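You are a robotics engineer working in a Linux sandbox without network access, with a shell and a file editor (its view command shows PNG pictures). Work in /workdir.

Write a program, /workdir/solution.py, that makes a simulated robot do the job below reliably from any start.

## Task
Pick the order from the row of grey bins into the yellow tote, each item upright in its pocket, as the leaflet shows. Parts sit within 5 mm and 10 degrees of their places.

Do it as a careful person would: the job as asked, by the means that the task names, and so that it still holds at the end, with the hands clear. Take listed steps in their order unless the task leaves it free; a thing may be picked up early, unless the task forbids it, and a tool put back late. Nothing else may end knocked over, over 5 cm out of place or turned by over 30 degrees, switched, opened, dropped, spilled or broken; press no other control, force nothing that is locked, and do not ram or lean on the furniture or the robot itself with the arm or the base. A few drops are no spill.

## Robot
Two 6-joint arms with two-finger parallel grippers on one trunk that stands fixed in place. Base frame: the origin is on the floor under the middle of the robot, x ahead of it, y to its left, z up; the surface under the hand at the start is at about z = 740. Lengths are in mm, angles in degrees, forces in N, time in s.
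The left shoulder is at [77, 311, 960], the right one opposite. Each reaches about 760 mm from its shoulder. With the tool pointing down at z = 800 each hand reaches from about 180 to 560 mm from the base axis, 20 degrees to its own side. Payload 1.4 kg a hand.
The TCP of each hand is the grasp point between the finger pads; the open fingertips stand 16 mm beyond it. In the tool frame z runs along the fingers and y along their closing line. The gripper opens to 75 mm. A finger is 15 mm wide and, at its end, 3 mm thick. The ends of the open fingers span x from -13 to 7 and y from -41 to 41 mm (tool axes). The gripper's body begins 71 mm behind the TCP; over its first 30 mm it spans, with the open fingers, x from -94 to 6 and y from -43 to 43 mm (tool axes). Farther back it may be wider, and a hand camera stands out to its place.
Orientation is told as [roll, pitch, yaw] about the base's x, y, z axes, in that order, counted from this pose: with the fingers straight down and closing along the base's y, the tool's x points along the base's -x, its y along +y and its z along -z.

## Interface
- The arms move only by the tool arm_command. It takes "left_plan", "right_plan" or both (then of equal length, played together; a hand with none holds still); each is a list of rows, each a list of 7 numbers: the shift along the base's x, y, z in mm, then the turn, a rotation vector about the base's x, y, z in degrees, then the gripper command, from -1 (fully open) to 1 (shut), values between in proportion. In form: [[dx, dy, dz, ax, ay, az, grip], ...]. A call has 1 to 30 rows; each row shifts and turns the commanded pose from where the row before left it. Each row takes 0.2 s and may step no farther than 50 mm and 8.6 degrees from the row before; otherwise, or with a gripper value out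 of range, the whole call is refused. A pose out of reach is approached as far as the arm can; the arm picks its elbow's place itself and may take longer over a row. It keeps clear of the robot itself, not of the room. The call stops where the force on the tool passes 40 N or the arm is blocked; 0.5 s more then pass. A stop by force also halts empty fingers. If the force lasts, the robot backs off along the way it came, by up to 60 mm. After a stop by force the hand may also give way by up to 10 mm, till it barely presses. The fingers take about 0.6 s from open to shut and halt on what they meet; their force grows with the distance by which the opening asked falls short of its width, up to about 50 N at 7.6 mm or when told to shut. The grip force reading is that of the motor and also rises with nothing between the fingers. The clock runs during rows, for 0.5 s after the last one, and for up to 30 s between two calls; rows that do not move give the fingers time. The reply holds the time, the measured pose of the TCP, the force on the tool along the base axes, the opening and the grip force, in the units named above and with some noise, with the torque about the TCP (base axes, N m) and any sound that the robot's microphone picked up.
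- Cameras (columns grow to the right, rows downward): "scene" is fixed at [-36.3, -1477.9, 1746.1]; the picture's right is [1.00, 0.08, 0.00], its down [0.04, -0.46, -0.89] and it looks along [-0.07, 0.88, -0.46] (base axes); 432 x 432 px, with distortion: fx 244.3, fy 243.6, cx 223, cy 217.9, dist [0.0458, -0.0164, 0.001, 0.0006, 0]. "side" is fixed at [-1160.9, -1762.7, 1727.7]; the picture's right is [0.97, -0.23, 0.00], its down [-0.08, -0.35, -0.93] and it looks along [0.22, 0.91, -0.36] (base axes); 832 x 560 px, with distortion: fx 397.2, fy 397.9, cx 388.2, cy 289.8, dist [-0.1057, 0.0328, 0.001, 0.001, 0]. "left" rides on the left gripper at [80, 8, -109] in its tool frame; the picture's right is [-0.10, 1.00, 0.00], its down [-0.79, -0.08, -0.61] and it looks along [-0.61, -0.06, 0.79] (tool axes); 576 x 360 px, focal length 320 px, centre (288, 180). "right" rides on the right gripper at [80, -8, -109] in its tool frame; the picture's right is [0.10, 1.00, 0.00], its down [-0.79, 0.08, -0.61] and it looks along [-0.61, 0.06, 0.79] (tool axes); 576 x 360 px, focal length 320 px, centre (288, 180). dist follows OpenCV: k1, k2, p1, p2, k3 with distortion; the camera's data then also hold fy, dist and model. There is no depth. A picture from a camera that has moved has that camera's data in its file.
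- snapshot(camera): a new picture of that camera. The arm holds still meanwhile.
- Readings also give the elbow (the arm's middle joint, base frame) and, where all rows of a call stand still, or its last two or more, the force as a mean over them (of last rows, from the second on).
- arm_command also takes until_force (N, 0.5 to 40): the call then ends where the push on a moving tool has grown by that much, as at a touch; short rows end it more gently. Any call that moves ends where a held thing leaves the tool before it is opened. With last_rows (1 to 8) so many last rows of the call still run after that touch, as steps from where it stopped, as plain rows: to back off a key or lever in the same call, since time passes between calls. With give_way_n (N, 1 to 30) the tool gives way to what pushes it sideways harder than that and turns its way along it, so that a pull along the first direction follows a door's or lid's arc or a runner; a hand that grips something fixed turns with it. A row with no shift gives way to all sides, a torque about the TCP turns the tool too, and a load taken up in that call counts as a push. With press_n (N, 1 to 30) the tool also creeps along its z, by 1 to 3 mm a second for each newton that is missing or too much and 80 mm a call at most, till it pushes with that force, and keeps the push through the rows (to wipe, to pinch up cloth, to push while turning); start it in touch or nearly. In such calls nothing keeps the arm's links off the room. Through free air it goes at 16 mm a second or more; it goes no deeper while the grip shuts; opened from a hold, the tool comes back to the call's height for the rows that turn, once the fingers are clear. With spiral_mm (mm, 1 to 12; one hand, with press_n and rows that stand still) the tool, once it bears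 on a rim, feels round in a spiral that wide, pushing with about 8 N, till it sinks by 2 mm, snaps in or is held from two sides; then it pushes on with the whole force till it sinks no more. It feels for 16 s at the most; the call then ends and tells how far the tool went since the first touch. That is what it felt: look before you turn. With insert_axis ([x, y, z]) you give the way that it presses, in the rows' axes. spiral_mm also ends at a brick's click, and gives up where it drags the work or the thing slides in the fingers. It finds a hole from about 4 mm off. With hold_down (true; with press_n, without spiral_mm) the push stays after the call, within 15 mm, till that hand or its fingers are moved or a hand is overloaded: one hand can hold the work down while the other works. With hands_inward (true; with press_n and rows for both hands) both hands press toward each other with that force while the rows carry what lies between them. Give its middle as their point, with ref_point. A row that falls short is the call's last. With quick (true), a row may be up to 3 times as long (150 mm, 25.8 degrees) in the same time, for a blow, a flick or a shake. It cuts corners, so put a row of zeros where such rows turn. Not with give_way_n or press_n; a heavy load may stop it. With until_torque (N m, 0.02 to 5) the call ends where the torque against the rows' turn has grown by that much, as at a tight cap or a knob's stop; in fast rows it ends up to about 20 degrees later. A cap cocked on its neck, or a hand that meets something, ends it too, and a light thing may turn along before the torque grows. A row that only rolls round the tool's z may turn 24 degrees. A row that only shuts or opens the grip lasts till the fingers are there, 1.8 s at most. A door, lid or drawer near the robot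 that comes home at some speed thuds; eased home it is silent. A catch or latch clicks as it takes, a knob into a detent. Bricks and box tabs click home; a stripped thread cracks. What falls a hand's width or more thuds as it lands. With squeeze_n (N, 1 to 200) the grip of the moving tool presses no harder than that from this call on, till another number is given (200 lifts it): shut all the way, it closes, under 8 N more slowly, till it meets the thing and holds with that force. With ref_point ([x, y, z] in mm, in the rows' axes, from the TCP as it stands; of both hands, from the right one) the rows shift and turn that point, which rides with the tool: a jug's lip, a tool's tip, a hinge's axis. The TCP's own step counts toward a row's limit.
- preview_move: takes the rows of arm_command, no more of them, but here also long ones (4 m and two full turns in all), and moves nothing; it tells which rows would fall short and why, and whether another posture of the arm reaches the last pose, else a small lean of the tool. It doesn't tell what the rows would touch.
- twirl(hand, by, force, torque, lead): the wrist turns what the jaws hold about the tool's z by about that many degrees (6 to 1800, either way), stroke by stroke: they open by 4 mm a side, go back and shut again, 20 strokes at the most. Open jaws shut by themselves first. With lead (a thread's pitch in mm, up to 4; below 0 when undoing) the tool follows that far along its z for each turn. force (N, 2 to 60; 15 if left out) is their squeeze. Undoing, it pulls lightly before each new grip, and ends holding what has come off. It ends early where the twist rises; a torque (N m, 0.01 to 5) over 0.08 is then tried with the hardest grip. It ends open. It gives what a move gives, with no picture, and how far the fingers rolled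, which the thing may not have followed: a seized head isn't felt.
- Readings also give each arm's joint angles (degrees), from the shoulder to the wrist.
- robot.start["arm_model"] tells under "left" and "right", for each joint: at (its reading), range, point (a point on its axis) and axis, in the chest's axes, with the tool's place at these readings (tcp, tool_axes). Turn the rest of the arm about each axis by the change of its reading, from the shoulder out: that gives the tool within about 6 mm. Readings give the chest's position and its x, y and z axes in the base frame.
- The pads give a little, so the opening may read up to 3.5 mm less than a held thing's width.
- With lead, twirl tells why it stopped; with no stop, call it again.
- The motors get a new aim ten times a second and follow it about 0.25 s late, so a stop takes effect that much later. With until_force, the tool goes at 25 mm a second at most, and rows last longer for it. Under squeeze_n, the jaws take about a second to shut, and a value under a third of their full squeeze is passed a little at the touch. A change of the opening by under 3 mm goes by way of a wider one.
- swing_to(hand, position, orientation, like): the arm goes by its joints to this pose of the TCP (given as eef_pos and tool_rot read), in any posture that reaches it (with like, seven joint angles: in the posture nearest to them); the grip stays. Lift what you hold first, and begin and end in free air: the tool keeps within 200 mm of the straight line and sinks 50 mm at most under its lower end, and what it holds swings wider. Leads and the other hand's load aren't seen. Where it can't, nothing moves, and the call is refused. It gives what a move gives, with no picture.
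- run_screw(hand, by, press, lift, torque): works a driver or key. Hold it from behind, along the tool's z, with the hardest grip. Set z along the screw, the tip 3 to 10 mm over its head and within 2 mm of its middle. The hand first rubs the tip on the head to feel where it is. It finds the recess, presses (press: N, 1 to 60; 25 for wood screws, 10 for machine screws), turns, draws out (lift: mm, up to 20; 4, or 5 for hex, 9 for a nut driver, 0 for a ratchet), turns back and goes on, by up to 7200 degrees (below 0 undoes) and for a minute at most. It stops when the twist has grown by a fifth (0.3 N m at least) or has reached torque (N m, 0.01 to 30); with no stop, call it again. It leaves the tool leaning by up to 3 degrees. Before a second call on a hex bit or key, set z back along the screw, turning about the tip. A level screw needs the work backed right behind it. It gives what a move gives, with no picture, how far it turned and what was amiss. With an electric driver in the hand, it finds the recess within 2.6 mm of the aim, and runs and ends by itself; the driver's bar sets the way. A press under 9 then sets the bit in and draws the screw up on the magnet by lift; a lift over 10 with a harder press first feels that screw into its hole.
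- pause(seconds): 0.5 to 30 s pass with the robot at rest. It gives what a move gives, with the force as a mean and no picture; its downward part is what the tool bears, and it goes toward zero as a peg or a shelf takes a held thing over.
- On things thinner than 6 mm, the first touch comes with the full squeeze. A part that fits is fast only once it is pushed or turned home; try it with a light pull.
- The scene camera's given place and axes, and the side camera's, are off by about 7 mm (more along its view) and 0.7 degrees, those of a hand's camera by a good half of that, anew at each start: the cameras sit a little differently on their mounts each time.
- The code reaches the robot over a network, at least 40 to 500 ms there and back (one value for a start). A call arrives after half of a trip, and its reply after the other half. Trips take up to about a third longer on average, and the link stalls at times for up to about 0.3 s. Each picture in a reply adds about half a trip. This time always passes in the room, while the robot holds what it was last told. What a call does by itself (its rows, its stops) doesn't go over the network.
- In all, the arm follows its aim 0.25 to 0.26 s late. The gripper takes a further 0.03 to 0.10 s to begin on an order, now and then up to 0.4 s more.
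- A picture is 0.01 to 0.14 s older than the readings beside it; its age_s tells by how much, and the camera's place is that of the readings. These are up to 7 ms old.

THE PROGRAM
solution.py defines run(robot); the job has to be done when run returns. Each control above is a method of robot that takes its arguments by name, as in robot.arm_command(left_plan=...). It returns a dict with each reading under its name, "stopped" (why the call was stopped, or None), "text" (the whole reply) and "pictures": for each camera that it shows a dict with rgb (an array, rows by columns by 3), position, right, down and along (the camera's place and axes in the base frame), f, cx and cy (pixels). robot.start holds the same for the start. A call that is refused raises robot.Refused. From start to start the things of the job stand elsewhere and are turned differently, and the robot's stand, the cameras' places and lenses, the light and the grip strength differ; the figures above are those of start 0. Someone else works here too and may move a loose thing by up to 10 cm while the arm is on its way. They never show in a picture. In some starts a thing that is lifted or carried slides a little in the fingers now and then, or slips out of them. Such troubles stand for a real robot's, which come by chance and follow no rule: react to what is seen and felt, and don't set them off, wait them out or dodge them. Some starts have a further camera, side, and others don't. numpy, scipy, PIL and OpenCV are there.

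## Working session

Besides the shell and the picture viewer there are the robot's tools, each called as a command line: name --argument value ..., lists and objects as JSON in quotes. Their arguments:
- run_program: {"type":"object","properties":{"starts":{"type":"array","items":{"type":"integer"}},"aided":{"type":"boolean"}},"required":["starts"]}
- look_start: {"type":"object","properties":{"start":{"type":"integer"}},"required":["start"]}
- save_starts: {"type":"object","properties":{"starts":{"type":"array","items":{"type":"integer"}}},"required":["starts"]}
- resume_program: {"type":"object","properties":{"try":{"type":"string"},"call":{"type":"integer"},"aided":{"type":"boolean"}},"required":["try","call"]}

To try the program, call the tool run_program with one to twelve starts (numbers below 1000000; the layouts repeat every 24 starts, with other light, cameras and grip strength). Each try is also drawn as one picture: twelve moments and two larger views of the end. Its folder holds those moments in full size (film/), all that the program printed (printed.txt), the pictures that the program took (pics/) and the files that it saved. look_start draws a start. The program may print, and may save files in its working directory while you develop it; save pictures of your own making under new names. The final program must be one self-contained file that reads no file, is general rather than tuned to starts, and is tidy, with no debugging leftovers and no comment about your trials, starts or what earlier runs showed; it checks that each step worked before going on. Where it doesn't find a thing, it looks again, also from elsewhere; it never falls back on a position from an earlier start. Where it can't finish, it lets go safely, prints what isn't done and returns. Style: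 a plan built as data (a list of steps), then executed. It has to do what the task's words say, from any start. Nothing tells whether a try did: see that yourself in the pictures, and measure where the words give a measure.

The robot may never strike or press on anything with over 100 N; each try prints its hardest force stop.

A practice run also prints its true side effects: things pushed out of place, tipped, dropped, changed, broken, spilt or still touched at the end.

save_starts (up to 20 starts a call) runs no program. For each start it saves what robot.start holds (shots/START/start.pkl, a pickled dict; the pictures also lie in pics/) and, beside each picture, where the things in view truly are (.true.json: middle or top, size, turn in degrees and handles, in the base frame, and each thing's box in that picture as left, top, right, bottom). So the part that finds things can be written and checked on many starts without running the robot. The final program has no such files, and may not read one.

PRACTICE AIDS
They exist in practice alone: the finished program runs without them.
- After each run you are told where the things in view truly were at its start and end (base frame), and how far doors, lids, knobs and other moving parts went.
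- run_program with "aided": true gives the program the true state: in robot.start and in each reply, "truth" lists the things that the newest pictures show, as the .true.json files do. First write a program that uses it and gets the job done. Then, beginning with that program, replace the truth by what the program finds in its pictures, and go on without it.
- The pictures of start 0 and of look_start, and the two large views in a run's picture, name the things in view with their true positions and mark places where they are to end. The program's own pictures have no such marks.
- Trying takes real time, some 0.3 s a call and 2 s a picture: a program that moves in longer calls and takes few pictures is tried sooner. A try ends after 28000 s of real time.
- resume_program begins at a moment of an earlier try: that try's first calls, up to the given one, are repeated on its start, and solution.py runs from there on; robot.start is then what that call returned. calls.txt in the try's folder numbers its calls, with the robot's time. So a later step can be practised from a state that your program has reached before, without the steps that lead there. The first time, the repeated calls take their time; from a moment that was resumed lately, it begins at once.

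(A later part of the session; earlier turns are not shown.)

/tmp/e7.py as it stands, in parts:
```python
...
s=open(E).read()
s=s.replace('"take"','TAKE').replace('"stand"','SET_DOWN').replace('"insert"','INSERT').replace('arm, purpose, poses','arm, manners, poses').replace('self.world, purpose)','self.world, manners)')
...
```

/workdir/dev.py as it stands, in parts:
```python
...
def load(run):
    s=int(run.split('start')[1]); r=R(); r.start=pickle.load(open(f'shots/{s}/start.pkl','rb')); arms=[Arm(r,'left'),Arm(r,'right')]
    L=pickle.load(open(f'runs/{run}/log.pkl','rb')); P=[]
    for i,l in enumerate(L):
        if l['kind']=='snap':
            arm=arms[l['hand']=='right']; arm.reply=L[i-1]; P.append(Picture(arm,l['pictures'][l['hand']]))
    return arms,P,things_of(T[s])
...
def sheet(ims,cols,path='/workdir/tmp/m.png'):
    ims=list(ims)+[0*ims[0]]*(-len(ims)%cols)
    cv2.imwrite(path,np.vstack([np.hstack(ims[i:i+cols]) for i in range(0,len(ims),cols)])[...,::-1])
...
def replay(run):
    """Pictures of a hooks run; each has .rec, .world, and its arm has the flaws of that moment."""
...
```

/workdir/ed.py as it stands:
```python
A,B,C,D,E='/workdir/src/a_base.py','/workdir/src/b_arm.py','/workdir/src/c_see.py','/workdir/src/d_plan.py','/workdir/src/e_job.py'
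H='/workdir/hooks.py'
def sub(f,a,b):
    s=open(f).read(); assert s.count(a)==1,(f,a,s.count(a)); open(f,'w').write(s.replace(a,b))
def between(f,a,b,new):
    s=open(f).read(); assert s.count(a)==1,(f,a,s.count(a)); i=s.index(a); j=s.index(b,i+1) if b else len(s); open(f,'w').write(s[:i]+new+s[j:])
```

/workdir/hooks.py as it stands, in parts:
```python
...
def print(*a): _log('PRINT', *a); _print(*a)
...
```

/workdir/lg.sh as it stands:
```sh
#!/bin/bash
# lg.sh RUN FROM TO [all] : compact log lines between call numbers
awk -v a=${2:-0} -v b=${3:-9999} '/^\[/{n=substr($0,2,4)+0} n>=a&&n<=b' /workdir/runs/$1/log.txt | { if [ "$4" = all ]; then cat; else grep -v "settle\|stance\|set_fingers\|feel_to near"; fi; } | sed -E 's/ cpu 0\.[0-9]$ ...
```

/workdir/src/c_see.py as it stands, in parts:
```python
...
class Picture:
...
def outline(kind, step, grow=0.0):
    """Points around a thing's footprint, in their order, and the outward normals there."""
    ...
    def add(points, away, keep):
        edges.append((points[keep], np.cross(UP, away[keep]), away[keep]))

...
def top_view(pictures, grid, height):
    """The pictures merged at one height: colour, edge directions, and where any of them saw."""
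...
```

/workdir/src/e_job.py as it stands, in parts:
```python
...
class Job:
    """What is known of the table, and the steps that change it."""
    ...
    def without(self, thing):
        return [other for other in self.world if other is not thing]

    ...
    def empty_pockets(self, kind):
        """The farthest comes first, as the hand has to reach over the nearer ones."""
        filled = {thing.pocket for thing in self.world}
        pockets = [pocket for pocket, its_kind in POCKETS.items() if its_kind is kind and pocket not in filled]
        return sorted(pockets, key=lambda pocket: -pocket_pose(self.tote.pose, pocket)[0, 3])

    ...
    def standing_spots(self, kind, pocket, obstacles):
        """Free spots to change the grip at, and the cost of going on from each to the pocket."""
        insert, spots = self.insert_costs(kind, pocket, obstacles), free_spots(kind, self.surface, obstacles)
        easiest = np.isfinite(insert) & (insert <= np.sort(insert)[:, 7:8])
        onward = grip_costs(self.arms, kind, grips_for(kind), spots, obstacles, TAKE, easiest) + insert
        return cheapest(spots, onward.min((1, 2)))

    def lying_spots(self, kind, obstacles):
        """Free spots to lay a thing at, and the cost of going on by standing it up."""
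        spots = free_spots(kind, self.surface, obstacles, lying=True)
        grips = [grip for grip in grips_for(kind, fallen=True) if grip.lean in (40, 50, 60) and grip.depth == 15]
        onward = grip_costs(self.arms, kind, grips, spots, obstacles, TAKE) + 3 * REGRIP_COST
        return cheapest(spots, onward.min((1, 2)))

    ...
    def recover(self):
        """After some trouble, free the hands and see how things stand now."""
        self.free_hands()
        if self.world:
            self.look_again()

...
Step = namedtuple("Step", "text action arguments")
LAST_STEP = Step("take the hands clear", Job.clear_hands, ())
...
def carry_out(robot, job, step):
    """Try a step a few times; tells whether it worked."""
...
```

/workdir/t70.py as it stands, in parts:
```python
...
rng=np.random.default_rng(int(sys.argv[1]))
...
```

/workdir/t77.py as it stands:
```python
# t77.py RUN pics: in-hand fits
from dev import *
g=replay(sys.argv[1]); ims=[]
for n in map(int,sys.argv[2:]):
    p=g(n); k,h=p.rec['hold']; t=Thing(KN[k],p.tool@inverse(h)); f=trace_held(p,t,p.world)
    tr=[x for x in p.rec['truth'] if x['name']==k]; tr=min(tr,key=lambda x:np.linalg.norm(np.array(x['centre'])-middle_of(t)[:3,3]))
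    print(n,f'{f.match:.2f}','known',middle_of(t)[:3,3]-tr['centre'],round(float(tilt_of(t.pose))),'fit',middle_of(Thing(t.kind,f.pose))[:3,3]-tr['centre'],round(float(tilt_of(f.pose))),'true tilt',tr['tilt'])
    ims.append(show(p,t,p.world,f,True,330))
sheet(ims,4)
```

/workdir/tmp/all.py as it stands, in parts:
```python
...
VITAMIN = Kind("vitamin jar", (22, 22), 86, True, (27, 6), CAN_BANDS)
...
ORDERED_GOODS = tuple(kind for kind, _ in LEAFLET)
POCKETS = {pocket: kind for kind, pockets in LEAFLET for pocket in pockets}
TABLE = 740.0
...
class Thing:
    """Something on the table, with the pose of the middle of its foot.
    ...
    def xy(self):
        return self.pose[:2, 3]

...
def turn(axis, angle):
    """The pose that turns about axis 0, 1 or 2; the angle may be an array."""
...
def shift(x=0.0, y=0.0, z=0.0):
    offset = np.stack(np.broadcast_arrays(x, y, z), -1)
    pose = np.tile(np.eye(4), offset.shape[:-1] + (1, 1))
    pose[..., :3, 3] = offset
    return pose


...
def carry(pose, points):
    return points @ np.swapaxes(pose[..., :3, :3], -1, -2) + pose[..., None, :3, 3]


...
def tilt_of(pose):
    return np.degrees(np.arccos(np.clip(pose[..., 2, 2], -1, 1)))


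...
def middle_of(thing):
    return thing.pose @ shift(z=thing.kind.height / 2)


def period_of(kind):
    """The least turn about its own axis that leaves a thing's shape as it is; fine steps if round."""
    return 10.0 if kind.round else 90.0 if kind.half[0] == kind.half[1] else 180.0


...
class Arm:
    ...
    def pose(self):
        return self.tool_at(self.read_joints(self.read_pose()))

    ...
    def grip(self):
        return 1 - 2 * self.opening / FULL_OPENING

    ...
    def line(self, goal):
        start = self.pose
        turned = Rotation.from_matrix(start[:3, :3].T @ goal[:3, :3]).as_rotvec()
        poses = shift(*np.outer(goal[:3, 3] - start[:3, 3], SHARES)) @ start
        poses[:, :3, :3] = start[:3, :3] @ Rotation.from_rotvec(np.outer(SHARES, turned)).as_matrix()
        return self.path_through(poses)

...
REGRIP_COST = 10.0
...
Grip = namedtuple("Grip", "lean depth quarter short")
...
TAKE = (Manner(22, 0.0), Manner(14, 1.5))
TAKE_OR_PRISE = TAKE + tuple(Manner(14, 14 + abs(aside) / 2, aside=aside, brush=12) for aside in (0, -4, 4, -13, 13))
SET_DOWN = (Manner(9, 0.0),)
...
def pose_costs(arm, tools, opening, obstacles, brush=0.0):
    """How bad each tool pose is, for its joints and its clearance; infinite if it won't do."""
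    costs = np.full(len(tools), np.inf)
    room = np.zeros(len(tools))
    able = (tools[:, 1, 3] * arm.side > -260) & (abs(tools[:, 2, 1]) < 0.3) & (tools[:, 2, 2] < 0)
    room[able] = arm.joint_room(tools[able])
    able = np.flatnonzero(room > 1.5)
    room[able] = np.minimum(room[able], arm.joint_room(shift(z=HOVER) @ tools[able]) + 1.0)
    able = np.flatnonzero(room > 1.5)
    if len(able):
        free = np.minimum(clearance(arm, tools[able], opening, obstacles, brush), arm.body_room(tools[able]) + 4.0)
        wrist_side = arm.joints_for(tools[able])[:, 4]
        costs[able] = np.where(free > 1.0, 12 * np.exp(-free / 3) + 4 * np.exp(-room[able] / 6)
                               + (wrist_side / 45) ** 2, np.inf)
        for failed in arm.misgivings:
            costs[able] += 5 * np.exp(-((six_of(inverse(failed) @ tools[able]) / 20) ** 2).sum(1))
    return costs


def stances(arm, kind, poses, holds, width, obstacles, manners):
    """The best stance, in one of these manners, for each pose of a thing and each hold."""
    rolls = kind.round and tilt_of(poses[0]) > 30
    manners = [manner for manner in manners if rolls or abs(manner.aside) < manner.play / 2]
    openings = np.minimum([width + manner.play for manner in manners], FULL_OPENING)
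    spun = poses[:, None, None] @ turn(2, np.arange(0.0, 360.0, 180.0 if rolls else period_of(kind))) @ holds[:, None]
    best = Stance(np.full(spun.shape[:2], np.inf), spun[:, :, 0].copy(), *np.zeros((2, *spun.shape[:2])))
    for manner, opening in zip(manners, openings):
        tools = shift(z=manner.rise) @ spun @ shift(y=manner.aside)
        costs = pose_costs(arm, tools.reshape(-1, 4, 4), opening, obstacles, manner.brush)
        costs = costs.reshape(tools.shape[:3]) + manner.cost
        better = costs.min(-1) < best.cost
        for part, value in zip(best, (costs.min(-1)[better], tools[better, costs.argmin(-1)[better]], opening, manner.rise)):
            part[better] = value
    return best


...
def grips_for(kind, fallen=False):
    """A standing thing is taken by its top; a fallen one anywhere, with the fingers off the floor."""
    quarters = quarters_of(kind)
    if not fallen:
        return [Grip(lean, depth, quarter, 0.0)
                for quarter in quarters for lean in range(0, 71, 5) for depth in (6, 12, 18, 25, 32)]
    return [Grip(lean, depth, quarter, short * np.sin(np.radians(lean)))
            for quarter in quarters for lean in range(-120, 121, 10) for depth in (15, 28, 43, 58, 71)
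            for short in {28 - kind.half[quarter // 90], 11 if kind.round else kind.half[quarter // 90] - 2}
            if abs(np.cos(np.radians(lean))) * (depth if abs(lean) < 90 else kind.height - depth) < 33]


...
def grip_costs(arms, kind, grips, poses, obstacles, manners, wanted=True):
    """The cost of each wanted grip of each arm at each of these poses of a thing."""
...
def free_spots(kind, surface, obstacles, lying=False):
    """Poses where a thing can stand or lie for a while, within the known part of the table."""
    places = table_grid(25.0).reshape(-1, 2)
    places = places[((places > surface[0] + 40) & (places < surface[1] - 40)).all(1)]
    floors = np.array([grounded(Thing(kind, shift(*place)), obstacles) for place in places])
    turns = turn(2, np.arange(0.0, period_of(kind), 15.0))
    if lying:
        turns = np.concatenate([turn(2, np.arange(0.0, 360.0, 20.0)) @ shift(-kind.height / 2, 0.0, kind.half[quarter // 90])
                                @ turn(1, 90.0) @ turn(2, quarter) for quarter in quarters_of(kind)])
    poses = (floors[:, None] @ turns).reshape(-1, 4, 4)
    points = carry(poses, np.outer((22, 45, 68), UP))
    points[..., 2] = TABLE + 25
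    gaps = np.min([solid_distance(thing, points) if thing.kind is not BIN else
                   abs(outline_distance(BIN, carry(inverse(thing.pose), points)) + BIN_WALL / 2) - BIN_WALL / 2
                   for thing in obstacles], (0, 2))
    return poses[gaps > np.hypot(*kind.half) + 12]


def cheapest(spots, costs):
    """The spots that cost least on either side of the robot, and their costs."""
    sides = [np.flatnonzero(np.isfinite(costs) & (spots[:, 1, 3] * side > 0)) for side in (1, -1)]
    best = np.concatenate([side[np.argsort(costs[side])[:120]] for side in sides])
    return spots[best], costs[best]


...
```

View /workdir/tmp/m.png

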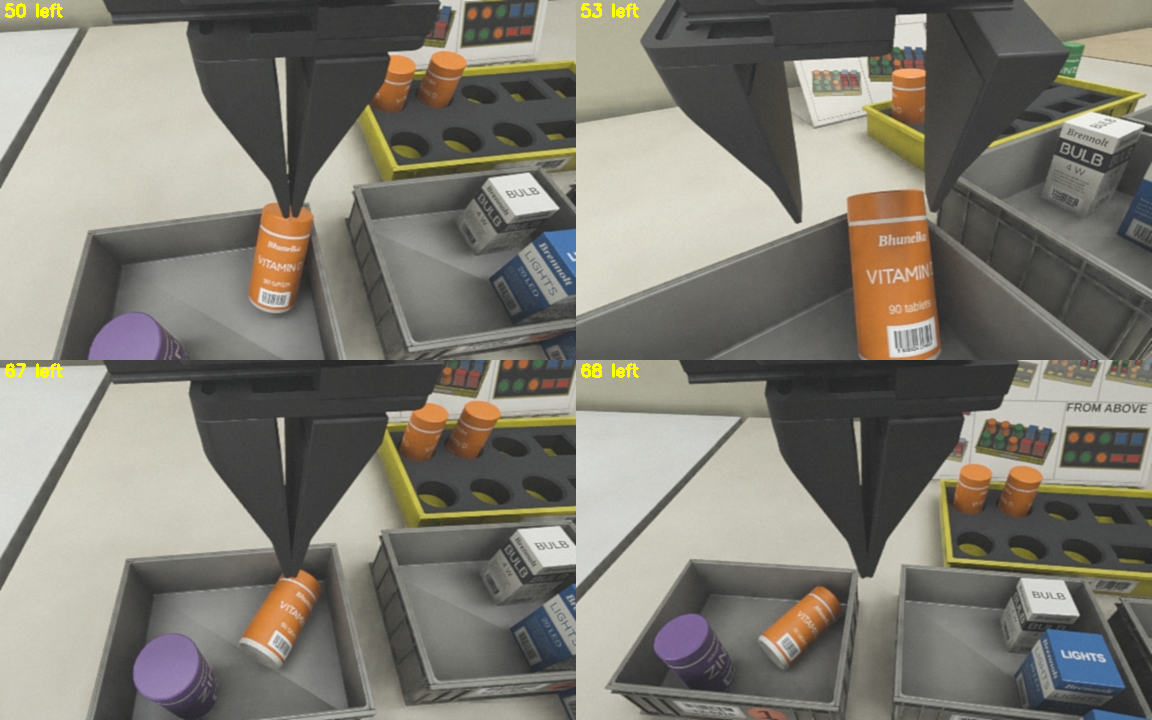

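```bash
cd /workdir && cat t70.py; cat > t86.py <<'E'
from dev import *
g=replay('027_start65'); p=g(int(sys.argv[1])); job=Job.__new__(Job); job.arms=list(g.arms.values()); job.world=p.world; job.tote=p.world[0]
c=np.concatenate([carry(t.pose,outline(t.kind,20.)[0])[:,:2] for t in job.world]); job.surface=c.min(0),c.max(0)
th=[t for t in job.world if t.fallen][0]; others=job.without(th); grips=grips_for(th.kind,True); pocket=(0,-1)
take=grip_costs(job.arms,th.kind,grips,th.pose[None],others,TAKE_OR_PRISE)[0]
for a,i in zip(*np.nonzero(np.isfinite(take))):
    if take[a,i]<np.sort(take,axis=None)[14]: print(a,grips[i],take[a,i].round(1))
print(np.isfinite(take).sum())
for spots,onward in (job.standing_spots(th.kind,pocket,others),job.lying_spots(th.kind,others)):
    st=grip_costs(job.arms,th.kind,grips,spots,others,SET_DOWN,np.isfinite(take)); print(len(spots),onward.min(initial=99),np.isfinite(st).sum(),(st+take).min(initial=999))
    if len(spots) and tilt_of(spots[0])>30: print([(s[:2,3].round().tolist(),round(np.degrees(np.arctan2(s[1,2],s[0,2])))) for s in spots[::12]])
E
python3 t86.py 68; python3 t86.py 52
```

```text
from dev import *
rng=np.random.default_rng(int(sys.argv[1]))
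def lying(kind,xy,hd,world):
    q=rng.choice(quarters_of(kind)); f=grounded(Thing(kind,shift(*xy)),world)
    return Thing(kind,f@turn(2,hd)@shift(-kind.height/2,0,kind.half[q//90])@turn(1,90.)@turn(2,q),fallen=True)
def body(t): return carry(t.pose,np.concatenate([outline(t.kind,8.,-1.)[0]+h*UP for h in np.linspace(1,t.kind.height-1,8)]))
def best(j,arm,kind,hold,width,poses,costs=0.):
    if not len(poses): return None
    pl=stances(arm,kind,poses,hold[None],width,j.world,SET_DOWN); tot=pl.cost[:,0]+costs
    return (pl.tool[tot.argmin(),0]@inverse(hold),tot.min()) if np.isfinite(tot.min()) else None
for it in range(int(sys.argv[2])):
    s=rng.choice([0,2,3,4,5,6,7,9,10,11,13,14,15,16,18,19,20,21,22,23])
    r=R(); r.start=pickle.load(open(f'shots/0/start.pkl','rb')); j=Job(r); j.world=things_of(T[s]); j.tote=[t for t in j.world if t.kind is TOTE][0]
    cs=np.concatenate([carry(t.pose,outline(t.kind,20.)[0])[:,:2] for t in j.world]); j.surface=cs.min(0),cs.max(0); t0=time.time()
    order=[(k,i) for k,ps in LEAFLET for i in range(len(ps))]; n=rng.integers(10)
    for k,_ in order[:n]:
        if j.loose(k): t=j.loose(k)[rng.integers(len(j.loose(k)))]; t.pocket=j.empty_pockets(k)[0]; t.pose=pocket_pose(j.tote.pose,t.pocket)
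    k=order[n][0]
    if not j.loose(k): continue
    t=j.loose(k)[rng.integers(len(j.loose(k)))]; j.world.remove(t); f=None
    for _ in range(300):
        hd=rng.uniform(0,360); c=lying(k,t.xy+rng.normal(0,15,2)+45*turn(2,hd)[:2,0],hd,j.world)
        if min(solid_distance(o,body(c)).min() for o in j.world)>0: f=c; break
    if f is None: print(s,k.name,'no room to fall'); continue
    j.world.append(f); o=[]
    while len(j.loose(k))>1:
        t,p=j.choose_thing(k)
        if t is f: break
        t.pocket=p; t.pose=pocket_pose(j.tote.pose,p)
    p=j.empty_pockets(k)[0]; o.append(f'{middle_of(f)[:2,3]} hd{hd:.0f}')
    for _ in range(4):
        try: a,g,d=j.choose_grip(f,p)
        except Failure: o.append('NOWAY take %.0f gaps '%grip_costs(j.arms,k,grips_for(k,f.fallen),f.pose[None],j.without(f),TAKE_OR_PRISE).min()+' '.join(f'{x.kind.name[:4]}{d:.0f}' for x in j.without(f) for d in [solid_distance(x,body(f)[body(f)[:,2]>765] +[0,0,8]).min()] if d<22)+f' h{middle_of(f)[2,3]:.0f}'); break
        h,w=hold_of(k,g),width_in(k,g); st=stance(a,k,f.pose,h,w,j.without(f),TAKE_OR_PRISE)
        o.append(f"{a.name[0]}{g.lean}/{g.depth}:{st.cost:.0f}")
        if d: o.append('IN'); break
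        j.world.remove(f)
        b=best(j,a,k,h,w,*j.standing_spots(k,p,j.world)) or best(j,a,k,h,w,free_spots(k,j.surface,j.world)) or best(j,a,k,h,w,*j.lying_spots(k,j.world))
        if not b: o.append('NOSPOT'); break
        f.pose=b[0]; f.fallen=tilt_of(f.pose)>25; j.world.append(f); o.append(f"{'lay' if f.fallen else 'stand'}{middle_of(f)[:2,3]}:{b[1]:.0f}")
    print(s,k.name[:5],' '.join(o),f'{time.time()-t0:.0f}s',flush=True)
0 Grip(lean=90, depth=71, quarter=0, short=np.float64(11.0)) 8.4
0 Grip(lean=90, depth=71, quarter=0, short=np.float64(6.0)) 10.7
0 Grip(lean=100, depth=58, quarter=0, short=np.float64(10.832885283134289)) 7.5
0 Grip(lean=100, depth=58, quarter=0, short=np.float64(5.908846518073248)) 7.5
0 Grip(lean=100, depth=71, quarter=0, short=np.float64(10.832885283134289)) 2.5
0 Grip(lean=100, depth=71, quarter=0, short=np.float64(5.908846518073248)) 4.3
0 Grip(lean=110, depth=58, quarter=0, short=np.float64(10.336618828644992)) 3.8
0 Grip(lean=110, depth=58, quarter=0, short=np.float64(5.638155724715451)) 4.9
0 Grip(lean=110, depth=71, quarter=0, short=np.float64(10.336618828644992)) 2.1
0 Grip(lean=110, depth=71, quarter=0, short=np.float64(5.638155724715451)) 2.2
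0 Grip(lean=120, depth=43, quarter=0, short=np.float64(9.526279441628827)) 6.6
0 Grip(lean=120, depth=43, quarter=0, short=np.float64(5.196152422706632)) 6.6
0 Grip(lean=120, depth=58, quarter=0, short=np.float64(9.526279441628827)) 2.7
0 Grip(lean=120, depth=58, quarter=0, short=np.float64(5.196152422706632)) 3.1
26
107 1.1224062641387806 0 999.0
5 33.34911326367143 0 999.0
[([692.0, 243.0], 120)]
0 Grip(lean=60, depth=58, quarter=0, short=np.float64(9.526279441628825)) 21.5
0 Grip(lean=60, depth=58, quarter=0, short=np.float64(5.196152422706632)) 21.9
0 Grip(lean=70, depth=43, quarter=0, short=np.float64(10.336618828644992)) 25.6
0 Grip(lean=70, depth=58, quarter=0, short=np.float64(10.336618828644992)) 21.8
0 Grip(lean=70, depth=58, quarter=0, short=np.float64(5.63815572471545)) 22.2
0 Grip(lean=70, depth=71, quarter=0, short=np.float64(10.336618828644992)) 19.4
0 Grip(lean=70, depth=71, quarter=0, short=np.float64(5.63815572471545)) 21.0
0 Grip(lean=80, depth=43, quarter=0, short=np.float64(10.832885283134289)) 25.8
0 Grip(lean=80, depth=58, quarter=0, short=np.float64(10.832885283134289)) 22.2
0 Grip(lean=80, depth=58, quarter=0, short=np.float64(5.908846518073248)) 22.6
0 Grip(lean=80, depth=71, quarter=0, short=np.float64(10.832885283134289)) 19.9
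0 Grip(lean=80, depth=71, quarter=0, short=np.float64(5.908846518073248)) 21.9
0 Grip(lean=90, depth=58, quarter=0, short=np.float64(11.0)) 22.8
0 Grip(lean=90, depth=58, quarter=0, short=np.float64(6.0)) 23.8
22
107 1.1248193632886703 156 27.589483224892493
6 33.34911326367143 6 25.7397662521589
[([692.0, 243.0], 120)]
```

```bash
cd /workdir && cat > t87.py <<'E'
from dev import *
ims=[]
for run in sys.argv[1:]:
    g=replay(run); P=[g(n) for n in range(1,13)]; grid=np.stack(np.meshgrid(np.arange(60,960,4.),np.arange(-900,900,4.)),-1)
    col,_,seen=top_view(P,grid,TABLE); im=np.ascontiguousarray(np.clip(col*1.2,0,255).astype('u1'))
    W=g(30).world; c=np.concatenate([carry(t.pose,outline(t.kind,20.)[0])[:,:2] for t in W]); f=lambda xy:tuple(((np.array(xy)-(60,-900))/4).astype(int).tolist())
    cv2.rectangle(im,f(c.min(0)),f(c.max(0)),(255,0,255),1); cv2.line(im,f((200,-900)),f((200,900)),(0,255,255),1)
    ims.append(im[::-1])
sheet(ims,6)
for s in range(24):
    st=pickle.load(open(f'shots/{s}/start.pkl','rb')); print(s,np.round(st['left_eef_pos'][:2]).astype(int),np.round(st['right_eef_pos'][:2]).astype(int),end=' | ')
E
python3 t87.py 027_start65 027_start49 027_start53 027_start56 027_start43 026_start28
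```

```text
0 [260 462] [ 313 -118] | 1 [220 502] [ 291 -414] | 2 [292 414] [ 220 -501] | 3 [319 234] [272 -18] | 4 [271 447] [ 349 -188] | 5 [279 434] [ 342 -198] | 6 [286 420] [ 226 -496] | 7 [233 496] [265 -67] | 8 [262 462] [ 350 -185] | 9 [310 244] [270 -44] | 10 [273 443] [ 348 -189] | 11 [276 439] [ 244 -482] | 12 [265 457] [ 368 -199] | 13 [251 473] [ 303 -137] | 14 [320 232] [ 288 -422] | 15 [282 436] [ 345 -192] | 16 [328 217] [322 -88] | 17 [269 448] [ 249 -471] | 18 [286 422] [ 365 -206] | 19 [337 265] [ 287 -417] | 20 [266 458] [ 305 -136] | 21 [244 480] [321 -96] | 22 [214 510] [ 294 -406] | 23 [292 162] [ 294 -156] | 
```

View /workdir/tmp/m.png

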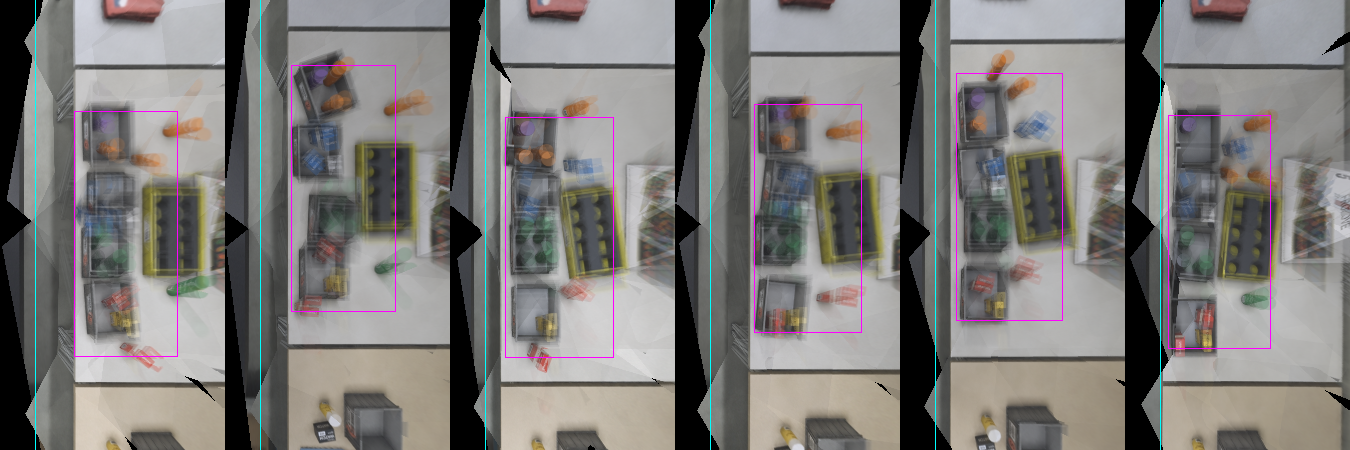

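```bash
cd /workdir && python3 - <<'E'
s=open('t70.py').read()
s=s.replace("s=rng.choice([0,2,3,4,5,6,7,9,10,11,13,14,15,16,18,19,20,21,22,23])","rng=np.random.default_rng(1000*int(sys.argv[1])+it); s=rng.integers(24)")
s=s.replace("    cs=np.concatenate(","    if j.tote.xy[0]>655: j.tote.pose=shift(-40.)@j.tote.pose\n    cs=np.concatenate(")
s=s.replace("print(s,k.name[:5],","print(it,s,k.name[:5],")
open('t70.py','w').write(s)
E
cat > fall.sh <<'E'
#!/bin/bash
cd /workdir; (python3 t70.py 1 ${1:-45} > tmp/f1.txt & python3 t70.py 2 ${1:-45} > tmp/f2.txt; wait); cat tmp/f1.txt tmp/f2.txt > tmp/f.txt
echo "IN $(grep -c ' IN ' tmp/f.txt) notake $(grep -c 'NOWAY take inf' tmp/f.txt) noroute $(grep 'NOWAY' tmp/f.txt | grep -vc 'take inf') nospot $(grep -c NOSPOT tmp/f.txt) all $(grep -vc 'no room' tmp/f.txt)"
grep -v " IN \|no room" tmp/f.txt | sed -E 's/ +/ /g' | cut -c1-150
E
chmod +x fall.sh; time ./fall.sh
```

```text
IN 80 notake 6 noroute 4 nospot 0 all 90
4 17 vitam [755.8 423.1] hd50 NOWAY take inf gaps h762 4s
7 1 vitam [694.1 425.8] hd231 NOWAY take inf gaps h762 5s
8 8 vitam [712.8 369.6] hd78 NOWAY take inf gaps h762 1s
9 17 vitam [506.1 295.4] hd4 NOWAY take 22 gaps bin1 h766 7s
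17 23 crayo [ 513.2 -309.5] hd25 NOWAY take 1 gaps h754 2s
23 6 fairy [696.1 213.7] hd32 NOWAY take inf gaps h762 0s
26 14 vitam [693.7 456.2] hd70 NOWAY take inf gaps h762 1s
30 8 vitam [495.5 335. ] hd4 NOWAY take 16 gaps bin0 h766 1s
39 12 crayo [ 633.2 -372.5] hd252 NOWAY take inf gaps h766 1s
9 21 vitam [690.4 361.9] hd355 NOWAY take 21 gaps h762 1s
real	4m45.249s
user	8m25.654s
sys	0m23.173s
```

```bash
cd /workdir && python3 - <<'E'
s=open('t70.py').read()
s=s.replace("for it in range(int(sys.argv[2])):","for it in (map(int,sys.argv[2].strip(',').split(',')) if ',' in sys.argv[2] else range(int(sys.argv[2]))):")
open('t70.py','w').write(s)
from ed import *
sub(E,'''        grips = [grip for grip in grips_for(kind, fallen=True) if grip.lean in (40, 50, 60) and grip.depth == 15]
        onward = grip_costs(self.arms, kind, grips, spots, obstacles, TAKE) + 3 * REGRIP_COST
        return cheapest(spots, onward.min((1, 2)))''','''        grips = [grip for grip in grips_for(kind, fallen=True) if 30 < grip.lean < 80 and grip.depth == 15]
        steep = np.array([grip.lean > 60 for grip in grips])
        onward = grip_costs(self.arms, kind, grips, spots, obstacles, TAKE) + (3 + steep) * REGRIP_COST
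        return cheapest(spots, onward.min((1, 2)))''')
sub(D,"for lean in range(-120, 121, 10)","for lean in range(-150, 151, 10)")
E
(python3 t70.py 1 4,7,8,9,17,23 & python3 t70.py 1 26,30,39 ; python3 t70.py 2 9, ; wait) | sed -E 's/ +/ /g'; python3 t86.py 68 | tail -3
```

```text
26 14 vitam [693.7 456.2] hd70 NOWAY take inf gaps h762 2s
30 8 vitam [495.5 335. ] hd4 NOWAY take 16 gaps bin0 h766 1s
39 12 crayo [ 633.2 -372.5] hd252 NOWAY take inf gaps h766 1s
4 17 vitam [755.8 423.1] hd50 NOWAY take inf gaps h762 4s
9 21 vitam [690.4 361.9] hd355 NOWAY take 3 gaps h762 2s
7 1 vitam [694.1 425.8] hd231 NOWAY take inf gaps h762 5s
8 8 vitam [712.8 369.6] hd78 NOWAY take inf gaps h762 1s
9 17 vitam [506.1 295.4] hd4 NOWAY take 22 gaps bin1 h766 8s
17 23 crayo [ 513.2 -309.5] hd25 NOWAY take 1 gaps h754 2s
23 6 fairy [696.1 213.7] hd32 NOWAY take inf gaps h762 1s
107 1.1224062641387806 0 999.0
7 33.34911326367143 0 999.0
[([692.0, 243.0], 120)]
```

```bash
cd /workdir && cat > t88.py <<'E'
from dev import *
g=replay('027_start65'); p=g(68); arms=list(g.arms.values()); W=[t for t in p.world if not t.fallen]
c=np.concatenate([carry(t.pose,outline(t.kind,20.)[0])[:,:2] for t in W]); surface=c.min(0),c.max(0); print(surface)
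sp=free_spots(VITAMIN,surface,W,True); print(len(sp),sorted({tuple(middle_of(Thing(VITAMIN,s))[:2,3].round().astype(int).tolist()) for s in sp})[::4])
hd=np.arange(-180,180,20.)
for L in (50,70):
  G=[Grip(L,15,0,6*np.sin(np.radians(L)))]; print('L',L,hd[hd>=0].astype(int))
  for r in range(300,640,40):
    P=shift(60+r,300,740)@turn(2,hd)@shift(-43,0,22)@turn(1,90.); cst=grip_costs(arms[:1],VITAMIN,G,P,[],TAKE)[:,0,0]
    print(r,' '.join('  .' if np.isinf(x) else f'{x:3.0f}' for x in cst[hd>=0]))
E
python3 t88.py
```

```text
(array([ 358.9, -525.3]), array([770.1, 455.6]))
1479 [(470, 330), (595, -345), (595, 230), (595, 330), (620, -470), (620, -370), (620, -270), (620, 280), (620, 380), (645, -420), (645, -320), (645, 230), (645, 330), (670, -470), (670, -370), (670, 205), (670, 305), (670, 405), (695, -395), (695, 205), (695, 305), (695, 405), (720, -395), (720, 230), (720, 330)]
L 50 [  0  20  40  60  80 100 120 140 160]
300   .   .   5   3   3   3   3   4   .
340   .   .   .   4   3   3   3   .   .
380   .   .   .   .   3   3   3   .   .
420   .   .   .   .   4   3   3   .   .
460   .   .   .   .   .   3   3   .   .
500   .   .   .   .   .   3   3   .   .
540   .   .   .   .   .   .   4   .   .
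580   .   .   .   .   .   .   4   .   .
620   .   .   .   .   .   .   .   .   .
L 70 [  0  20  40  60  80 100 120 140 160]
300   2   2   2   2   2   2   2   .   .
340   3   2   2   2   2   2   2   .   .
380   .   .   3   2   2   2   2   .   .
420   .   .   .   3   2   2   3   .   .
460   .   .   .   .   2   2   3   .   .
500   .   .   .   .   .   2   3   .   .
540   .   .   .   .   .   .   3   .   .
580   .   .   .   .   .   .   3   .   .
620   .   .   .   .   .   .   .   .   .
```

```bash
cd /workdir && python3 - <<'E'
from ed import *
sub(D,'''    spun = poses[:, None, None] @ turn(2, np.arange(0.0, 360.0, 180.0 if rolls else period_of(kind))) @ holds[:, None]
''','''    spins = np.add.outer((0, 180), (0, -15, 15, -30, 30)).ravel() if rolls else np.arange(0.0, 360.0, period_of(kind))
    spun = poses[:, None, None] @ turn(2, spins) @ holds[:, None]
''')
sub(D,"(abs(tools[:, 2, 1]) < 0.3)","(abs(tools[:, 2, 1]) < 0.55)")
sub(D,"+ (wrist_side / 45) ** 2, np.inf)","+ (wrist_side / 45) ** 2 + (tools[able, 2, 1] / 0.3) ** 2, np.inf)")
sub(D,"    return poses[gaps > np.hypot(*kind.half) + 12]","    return poses[gaps > (max(kind.half) + 8 if lying else np.hypot(*kind.half) + 12)]")
E
(python3 t70.py 1 4,7,8,9,17,23 & python3 t70.py 1 26,30,39 ; python3 t70.py 2 9, ; wait) | sed -E 's/ +/ /g'; python3 t86.py 68 | tail -3
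```

```text
4 17 vitam [755.8 423.1] hd50 NOWAY take 29 gaps h762 12s
26 14 vitam [693.7 456.2] hd70 l-120/71:8 lay[345. -20.]:36 l50/28:1 IN 14s
30 8 vitam [495.5 335. ] hd4 l90/71:5 lay[645. 255.]:40 l60/15:6 IN 3s
39 12 crayo [ 633.2 -372.5] hd252 NOWAY take inf gaps h766 1s
9 21 vitam [690.4 361.9] hd355 l130/43:1 lay[570. 505.]:42 l70/15:4 IN 5s
7 1 vitam [694.1 425.8] hd231 l-60/15:5 stand[595. 455.]:3 l30/25:0 IN 13s
8 8 vitam [712.8 369.6] hd78 l-90/71:12 lay[645. 380.]:45 l60/15:6 IN 6s
9 17 vitam [506.1 295.4] hd4 l90/71:21 lay[645. 255.]:40 l70/15:4 IN 13s
17 23 crayo [ 513.2 -309.5] hd25 NOWAY take 1 gaps h754 2s
23 6 fairy [696.1 213.7] hd32 NOWAY take inf gaps h762 1s
107 1.1224259319488281 0 999.0
59 33.34911326367143 202 11.795347163444497
[([692.0, 243.0], 120), ([652.0, 213.0], 100), ([716.0, 218.0], 120), ([642.0, 367.0], -120), ([677.0, -487.0], 100)]
```

```bash
cd /workdir && cat mkexp.py exp_fall.py exp_head.py; sed -n 252,258p runs/027_start65/calls.txt | cut -c1-150; sed -n 312,316p runs/027_start65/calls.txt | cut -c1-150
```

```text
# mkexp.py RUN PIC body.py : solution.py = src + state of that picture + body (defines go(job, robot, arm)) + hooks
import sys,glob,pickle,numpy as np
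run,n=sys.argv[1],int(sys.argv[2]); d=pickle.load(open(f'/workdir/runs/{run}/rec.pkl','rb')); r=d['rec'][n-1]
src=''.join(open(f).read() for f in sorted(glob.glob('/workdir/src/[a-z]_*.py')))
L=lambda a: f'np.array({np.asarray(a).tolist()})'
src+=f'''
def run(robot):
    KN={{k.name:k for k in (*ORDERED_GOODS,*OTHER_GOODS,BIN,TOTE)}}
    reply=robot.r.pause(seconds=0.5); job=Job.__new__(Job); job.arms=[]; job.asides=cycle((0.,9.,-8.)); _ST['job']=job
    for name,mount,flaws in (('left',{L(d['mounts']['left'])},{L(d['flaws']['left'])}),('right',{L(d['mounts']['right'])},{L(d['flaws']['right'])})):
        a=Arm.__new__(Arm); a.robot,a.name,a.side=robot,name,1 if name=='left' else -1; a.base=shift(60.,300.*a.side,960.)
        a.flaws,a.mount,a.reply,a.load,a.keep_out,a.misgivings=flaws,mount,reply,None,0.,[]; a.opening=min(a.reading('width'),75.); job.arms.append(a)
    job.world=[{','.join(f"Thing(KN[{k!r}],{L(p)},{pk},{fl})" for (k,p,pk),fl in zip(r['world'],r.get('fallen',[False]*99)))}]; job.tote=job.world[0]
    cs=np.concatenate([carry(t.pose,outline(t.kind,20.)[0])[:,:2] for t in job.world]); job.surface=cs.min(0),cs.max(0)
    job.homes = np.array([b.xy for b in [job.tote, *job.loose(BIN)]])
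    arm=job.arms[{int(r['arm']=='right')}]
'''
if r['hold']: src+=f"    k=KN[{r['hold'][0]!r}]; h={L(r['hold'][1])}; arm.load=Load(Thing(k,np.eye(4)),h,2.*k.half[int(abs(h[1,1])>.7)]); arm.opening=0.\n"
src+='    go(job,robot,arm)\n'+open(sys.argv[3]).read()+open('/workdir/hooks.py').read()
open('/workdir/solution.py','w').write(src)
def go(job, robot, arm):
    job.homes = np.array([b.xy for b in [job.tote, *job.loose(BIN)]])
    plan = build_plan()[3:]
    job.recover()
    while plan and carry_out(robot, job, plan[0]):
        plan.pop(0)
    carry_out(robot, job, LAST_STEP)
    print('left', len(plan))
import pickle
def meas(r,h):
    return np.array(r[h+'_eef_pos'],float), Rot.from_euler('xyz',r[h+'_tool_rot'],degrees=True).as_matrix()@DOWN
class X:
    def __init__(s,robot):
        s.robot=robot; s.r=robot.start; s.cmd={h:meas(s.r,h) for h in('left','right')}; s.g={'left':-1,'right':-1}; s.log=[]
        s.truth=list(robot.start.get('truth',[]))
    def rec(s,kind,h,o):
        s.r=o
        s.log.append(dict(kind=kind,hand=h,cmd=dict(s.cmd),**{k:v for k,v in o.items() if k!='text'}))
    def go(s,h,p,R,g=None,still=2,step=40,**kw):
        if g is not None: s.g[h]=g
        g=s.g[h]
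        p0,R0=s.cmd[h]
        d=np.array(p)-p0; w=Rot.from_matrix(R@R0.T).as_rotvec(degrees=True)
        n=int(max(1,np.ceil(np.linalg.norm(d)/step),np.ceil(np.linalg.norm(w)/7)))
        rows=[[*(d/n),*(w/n),g]]*n+[[0,0,0,0,0,0,g]]*still
        rows=[[float(x) for x in a] for a in rows]
        o=s.robot.arm_command(**{h+'_plan':rows},**kw)
        s.cmd[h]=(np.array(p,float),R)
        pm,Rm=meas(o,h)
        extra=[l for l in o['text'].split('\n') if not any(l.startswith(k) for k in('left_','right_','clock','chest')) and 'allow a turn' not in l and 'mean' not in l]
        if extra or o['stopped'] or np.linalg.norm(pm-p)>6: print(h,'cmd',np.round(p,1),'err',np.round(pm-p,1),np.round(Rot.from_matrix(Rm@R.T).as_rotvec(degrees=True),1),'F',o[h+'_wrist_force'],'w',o[h+'_width'],o['stopped'] or '',extra or '')
        s.rec('go',h,o)
        return o
    def snap(s,h):
        o=s.robot.snapshot(camera=h); s.rec('snap',h,o); return o
    def save(s):
        pickle.dump(s.log,open('log.pkl','wb'))
252 515.7 s arm_command
253 516.9 s arm_command
254 519.3 s arm_command
255 521.9 s arm_command
256 524.5 s arm_command
257 524.8 s snapshot
258 525.2 s snapshot
312 611.9 s arm_command
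313 615.4 s arm_command
314 618.0 s arm_command
315 619.8 s arm_command
316 622.8 s arm_command
```

```bash
cd /workdir && python3 - <<'E'
s=open('mkexp.py').read()
s=s.replace("L=lambda a:","w0=[x['world'] for x in d['rec'] if len(x['world'])>5][0]\nL=lambda a:")
s=s.replace("for t in job.world]); job.surface","for t in [{','.join(f\"Thing(KN[{k!r}],{L(p)})\" for k,p,pk in w0)}]]); job.surface")
open('mkexp.py','w').write(s)
E
cat > exp_one.py <<'E'
def go(job, robot, arm):
    job.recover()
    kind = [k for k in ORDERED_GOODS if job.empty_pockets(k)][0]
    print(carry_out(robot, job, Step('one', Job.fill, (kind, len([k for k in POCKETS.values() if k is kind])))))
    carry_out(robot, job, LAST_STEP)
E
python3 mkexp.py 027_start65 37 exp_one.py
```

```text
(no output)
```

resume_program --try "027_start65" --call 255 --aided true

```text
start 65: the program ran to its end; ended at 939 s after 248 calls; force stops 0; side effects: none; picture: runs/028_start65/film.png
truly, at the start (base frame, mm): order tote middle [715.0, -27.0, 762.0], turned -90.0 degrees; mint tin middle [741.0, -264.0, 783.0], turned 152.0 degrees; mint tin middle [490.0, -158.0, 787.0], turned -124.0 degrees; vitamin jar middle [726.0, 371.0, 783.0], turned 128.0 degrees; crayon box middle [488.0, -304.0, 790.0], turned -146.0 degrees; crayon box middle [563.0, -497.0, 786.0], turned -42.0 degrees; vitamin jar middle [458.0, 305.0, 787.0], turned -12.0 degrees; vitamin jar middle [594.0, 259.0, 783.0], turned 66.0 degrees; mint tin middle [418.0, -83.0, 787.0], turned -158.0 degrees; fairy light box middle [382.0, 49.0, 785.0], turned -4.0 degrees; fairy light box middle [443.0, 64.0, 789.0], turned -90.0 degrees; zinc jar middle [425.0, 395.0, 787.0], turned -68.0 degrees; first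 pick bin middle [461.0, 355.0, 772.0], turned -89.0 degrees; chalk box middle [508.0, -376.0, 786.0], turned -82.0 degrees; fourth pick bin middle [473.0, -333.0, 772.0], turned -86.0 degrees; liquorice tin middle [422.0, -160.0, 787.0], turned -137.0 degrees
truly, at the end (base frame, mm): order tote middle [675.0, -26.0, 762.0], turned -90.0 degrees; mint tin middle [741.0, -264.0, 783.0], turned 152.0 degrees; mint tin middle [490.0, -158.0, 787.0], turned -124.0 degrees; vitamin jar middle [718.0, 44.0, 789.0], turned 106.0 degrees; crayon box middle [488.0, -304.0, 790.0], turned -146.0 degrees; crayon box middle [563.0, -497.0, 786.0], turned -42.0 degrees; vitamin jar middle [633.0, -25.0, 789.0], turned 50.0 degrees; vitamin jar middle [716.0, 112.0, 789.0], turned 71.0 degrees; mint tin middle [418.0, -83.0, 787.0], turned -158.0 degrees; fairy light box middle [382.0, 49.0, 785.0], turned -4.0 degrees; zinc jar middle [425.0, 395.0, 787.0], turned -68.0 degrees; first pick bin middle [461.0, 355.0, 772.0], turned -89.0 degrees; chalk box middle [508.0, -376.0, 786.0], turned -82.0 degrees; fourth pick bin middle [473.0, -333.0, 772.0], turned -86.0 degrees; liquorice tin middle [422.0, -160.0, 787.0], turned -137.0 degrees
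one: the fingers did not close on the vitamin jar
one: the vitamin jar slipped out of the fingers
True
```

```bash
cd /workdir && W=175 ./lg.sh 028_start65 0 999 all | grep -v "settle\|fit_fallen\|refresh\|take_stock\|find_tote\|feel_to near"; python3 judge.py 028 | grep moved
```

```text
[29 550] shots 3
[41 563] fill ========= vitamin jar 3
[41 563] choose_thing vit/FALLEN37(468,301,-25|0.00) (0, -1)
[51 599] find_again vit/FALLEN38(469,301,-24|0.00) [492.9 290.2 791.8] [5.7 -2.5 7.9] cpu 2.3
[51 599] choose_grip (0, -1) left Grip(lean=60, depth=28, quarter=0, short=np.float64(9.526279441628825)) True cpu 3.4
[51 599] stance cost 24.4 open 58.0 rise 0.0 [496.4 299.7 811.4] hd -16 lean 24 clear [1.5] room 69.4
[55 608] trace aim_at pic 17 vitamin match 1.00 n 81 change [-0.9 2.1 0. 0. 0. -0.6] at [467.7 303.1 758.]
[61 620] set_fingers l 0.0 0.0 40.4
[62 622] set_fingers l 58.0 58.1 0.0
[62 622] PRINT one: the fingers did not close on the vitamin jar
[103 664] fill ========= vitamin jar 3
[103 664] choose_thing vit/FALLEN90(441,309,166|0.00) (0, -1)
[113 699] find_again vit/FALLEN91(440,308,166|0.00) [481.5 298.4 768.7] [9.7 -2.3 -0.1] cpu 2.1
[113 699] choose_grip (0, -1) left Grip(lean=90, depth=71, quarter=0, short=np.float64(11.0)) False cpu 2.1
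[113 699] stance cost 8.0 open 58.0 rise 0.0 [455.1 307.7 779.6] hd -14 lean 15 clear [2.3] room 33.1
[117 706] trace aim_at pic 34 vitamin match 0.92 n 109 change [-1.2 0. -2. 0.1 0.3 -0.4] at [438.5 308.5 767.]
[124 719] set_fingers l 0.0 42.9 31.3
[125 721] reply stopped in row 7 (left hand): the held thing left the tool; the commanded pose is now the measured one
[125 721] PRINT one: the vitamin jar slipped out of the fingers
[148 743] shots 3
[166 761] fill ========= vitamin jar 3
[166 761] choose_thing vit/FALLEN90(408,317,-22|0.00) (0, -1)
[176 794] find_again vit/FALLEN91(405,317,158|0.00) [444.7 301.3 769.6] [9.3 -3.7 -0.2] cpu 1.9
[176 794] choose_grip (0, -1) left Grip(lean=90, depth=58, quarter=0, short=np.float64(11.0)) False cpu 2.1
[176 794] stance cost 9.0 open 58.0 rise 0.0 [431.9 309.4 780.4] hd -22 lean 15 clear [1.8] room 34.0
[180 801] trace aim_at pic 51 vitamin match 0.93 n 102 change [-0.2 -1. -2.4 0.1 0.2 -0.7] at [404.5 316.2 767.8]
[185 811] set_fingers l 0.0 42.9 31.3
[186 813] bring_over 1 107 0 None
[186 813] bring_over 1 107 0 None
[189 819] held pic 52 match 0.78 tilt 92 [0.7 0. -0.5 -0.2 -0. 0.1]
[190 827] reply stopped in row 12 (left hand): the force on the tool changed by as much as was asked; the commanded pose now lies on the row's line, as far along as t
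[192 827] held pic 53 match 0.88 tilt 90 [0.3 0. -0.5 -0.2 0.2 -0.1]
[192 827] bring_over 1 62 90 cost 2.0 open 53.0 rise 0.0 [644.3 369.1 773.4] hd -100 lean 15 clear [10.2] room 13.6
[195 832] reply stopped in row 2 (left hand): the force on the tool changed by as much as was asked; the commanded pose now lies on the row's line, as far along as th
[196 833] feel_to SHORT 5 l miss [2.3 0.5 4.3] [-0.8 0.6 0.1] F [5.6, -0.1, 6.3] q [4. 68. 49. 47. -4. 103.]
[197 835] set_fingers l 53.0 52.9 0.1
[199 846] stand_aside vit/FALLEN91(655,398,-8|0.00) cpu 1.9
[199 846] choose_thing vit/FALLEN91(655,398,-8|0.00) (0, -1)
[208 857] find_again vit/FALLEN90(660,394,-100|0.00) [652.2 351.5 762.8] [-1.8 -9.8 0.] cpu 2.5
[208 857] choose_grip (0, -1) left Grip(lean=70, depth=15, quarter=0, short=np.float64(10.336618828644992)) True
[208 857] stance cost 3.4 open 66.0 rise 0.0 [644.6 324.4 772.9] hd -95 lean 25 clear [5.1] room 16.5
[212 868] trace aim_at pic 57 vitamin match 0.93 n 119 change [-0.1 4.9 1.6 0.1 0. 0.4] at [659.7 398.8 764.3]
[215 870] trace aim_at pic 58 vitamin match 0.91 n 117 change [0.1 0.1 0. 0.1 0. -0.] at [659.7 398.9 764.3]
[217 877] set_fingers l 0.0 42.9 30.9
[222 891] held pic 59 match 0.56 tilt 1 [0.5 1.6 0.9 1. 0.6 0.2]
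[223 895] reply stopped in row 3 (left hand): the force on the tool changed by as much as was asked; the commanded pose now lies on the row's line, as far along as th
[226 900] SLID pic 60 match 0.61 tilt 1 [-2.4 1.3 -24.2 0.4 2.3 0.2]
[231 907] shots 3
[231 907] held pic 61 match 0.64 tilt 0 [1.2 0.3 0.3 0.4 -0.5 -0.1]
[232 914] feel_to SHORT 6 l miss [-1.6 -0.5 6.] [-0.1 -0.4 0.1] F [-0.3, 0.2, 0.7] q [-42. 64. 52. 6. 56. -31.]
[234 914] held pic 62 match 0.66 tilt 0 [0.5 0.2 0.1 0.3 0. -0.]
[234 914] bring_over 3 1 0 cost 1.9 open 53.0 rise 0.0 [624.1 -32.7 840.2] hd 23 lean 73 clear [12.6] room 21.1 cpu 7.9
[234 914] trace lower_into pic 62 tote match 0.00 n 0 change [0. 0. -0. 0. 0. 0.] at [677.2 -28.8 739.4]
[239 923] feel_to SHORT 5 l miss [0.4 -0.1 5.2] [0.1 0.1 -0.3] F [-2.1, 2.6, 0.5] q [-42. 66. 53. 3. 56. -32.]
[241 926] lower_into True
[242 928] set_fingers l 53.0 52.9 0.0
[242 928] insert True cpu 8.0
[246 933] trace sits_right pic 63 vitamin match 0.78 n 63 change [-2.4 3.3 1.7 0.3 -0.2 -1.6] at [631.4 -23.3 748.6]
[246 933] PRINT True
[247 938] end cpu 93.598164463
   moved: pic 35 call 128  vitamin jar [447.0, 301.0, 766.0] 68.0 tilt 90
   moved: pic 54 call 202  vitamin jar [652.0, 353.0, 762.0] -10.0 tilt 90
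```

```bash
cd /workdir && ls runs/028_start65/pics | head -3; ls runs/028_start65/pics | wc -l; python3 t77.py 028_start65 52 59 60 62
```

```text
298_left.json
298_left.png
299_left.json
258
52 0.76 known [0.5 0.3 2.5] 92 fit [1.  0.7 1.9] 92 true tilt 90
59 0.56 known [ 0.2 -0.1  0.8] 1 fit [0.8 1.  1.6] 1 true tilt 2
60 0.66 known [ 0.6 -0.5  0. ] 1 fit [ -0.5  -0.3 -26.6] 4 true tilt 1
62 0.62 known [ -0.    0.2 -23.6] 0 fit [  0.5   0.4 -23.5] 0 true tilt 2
```

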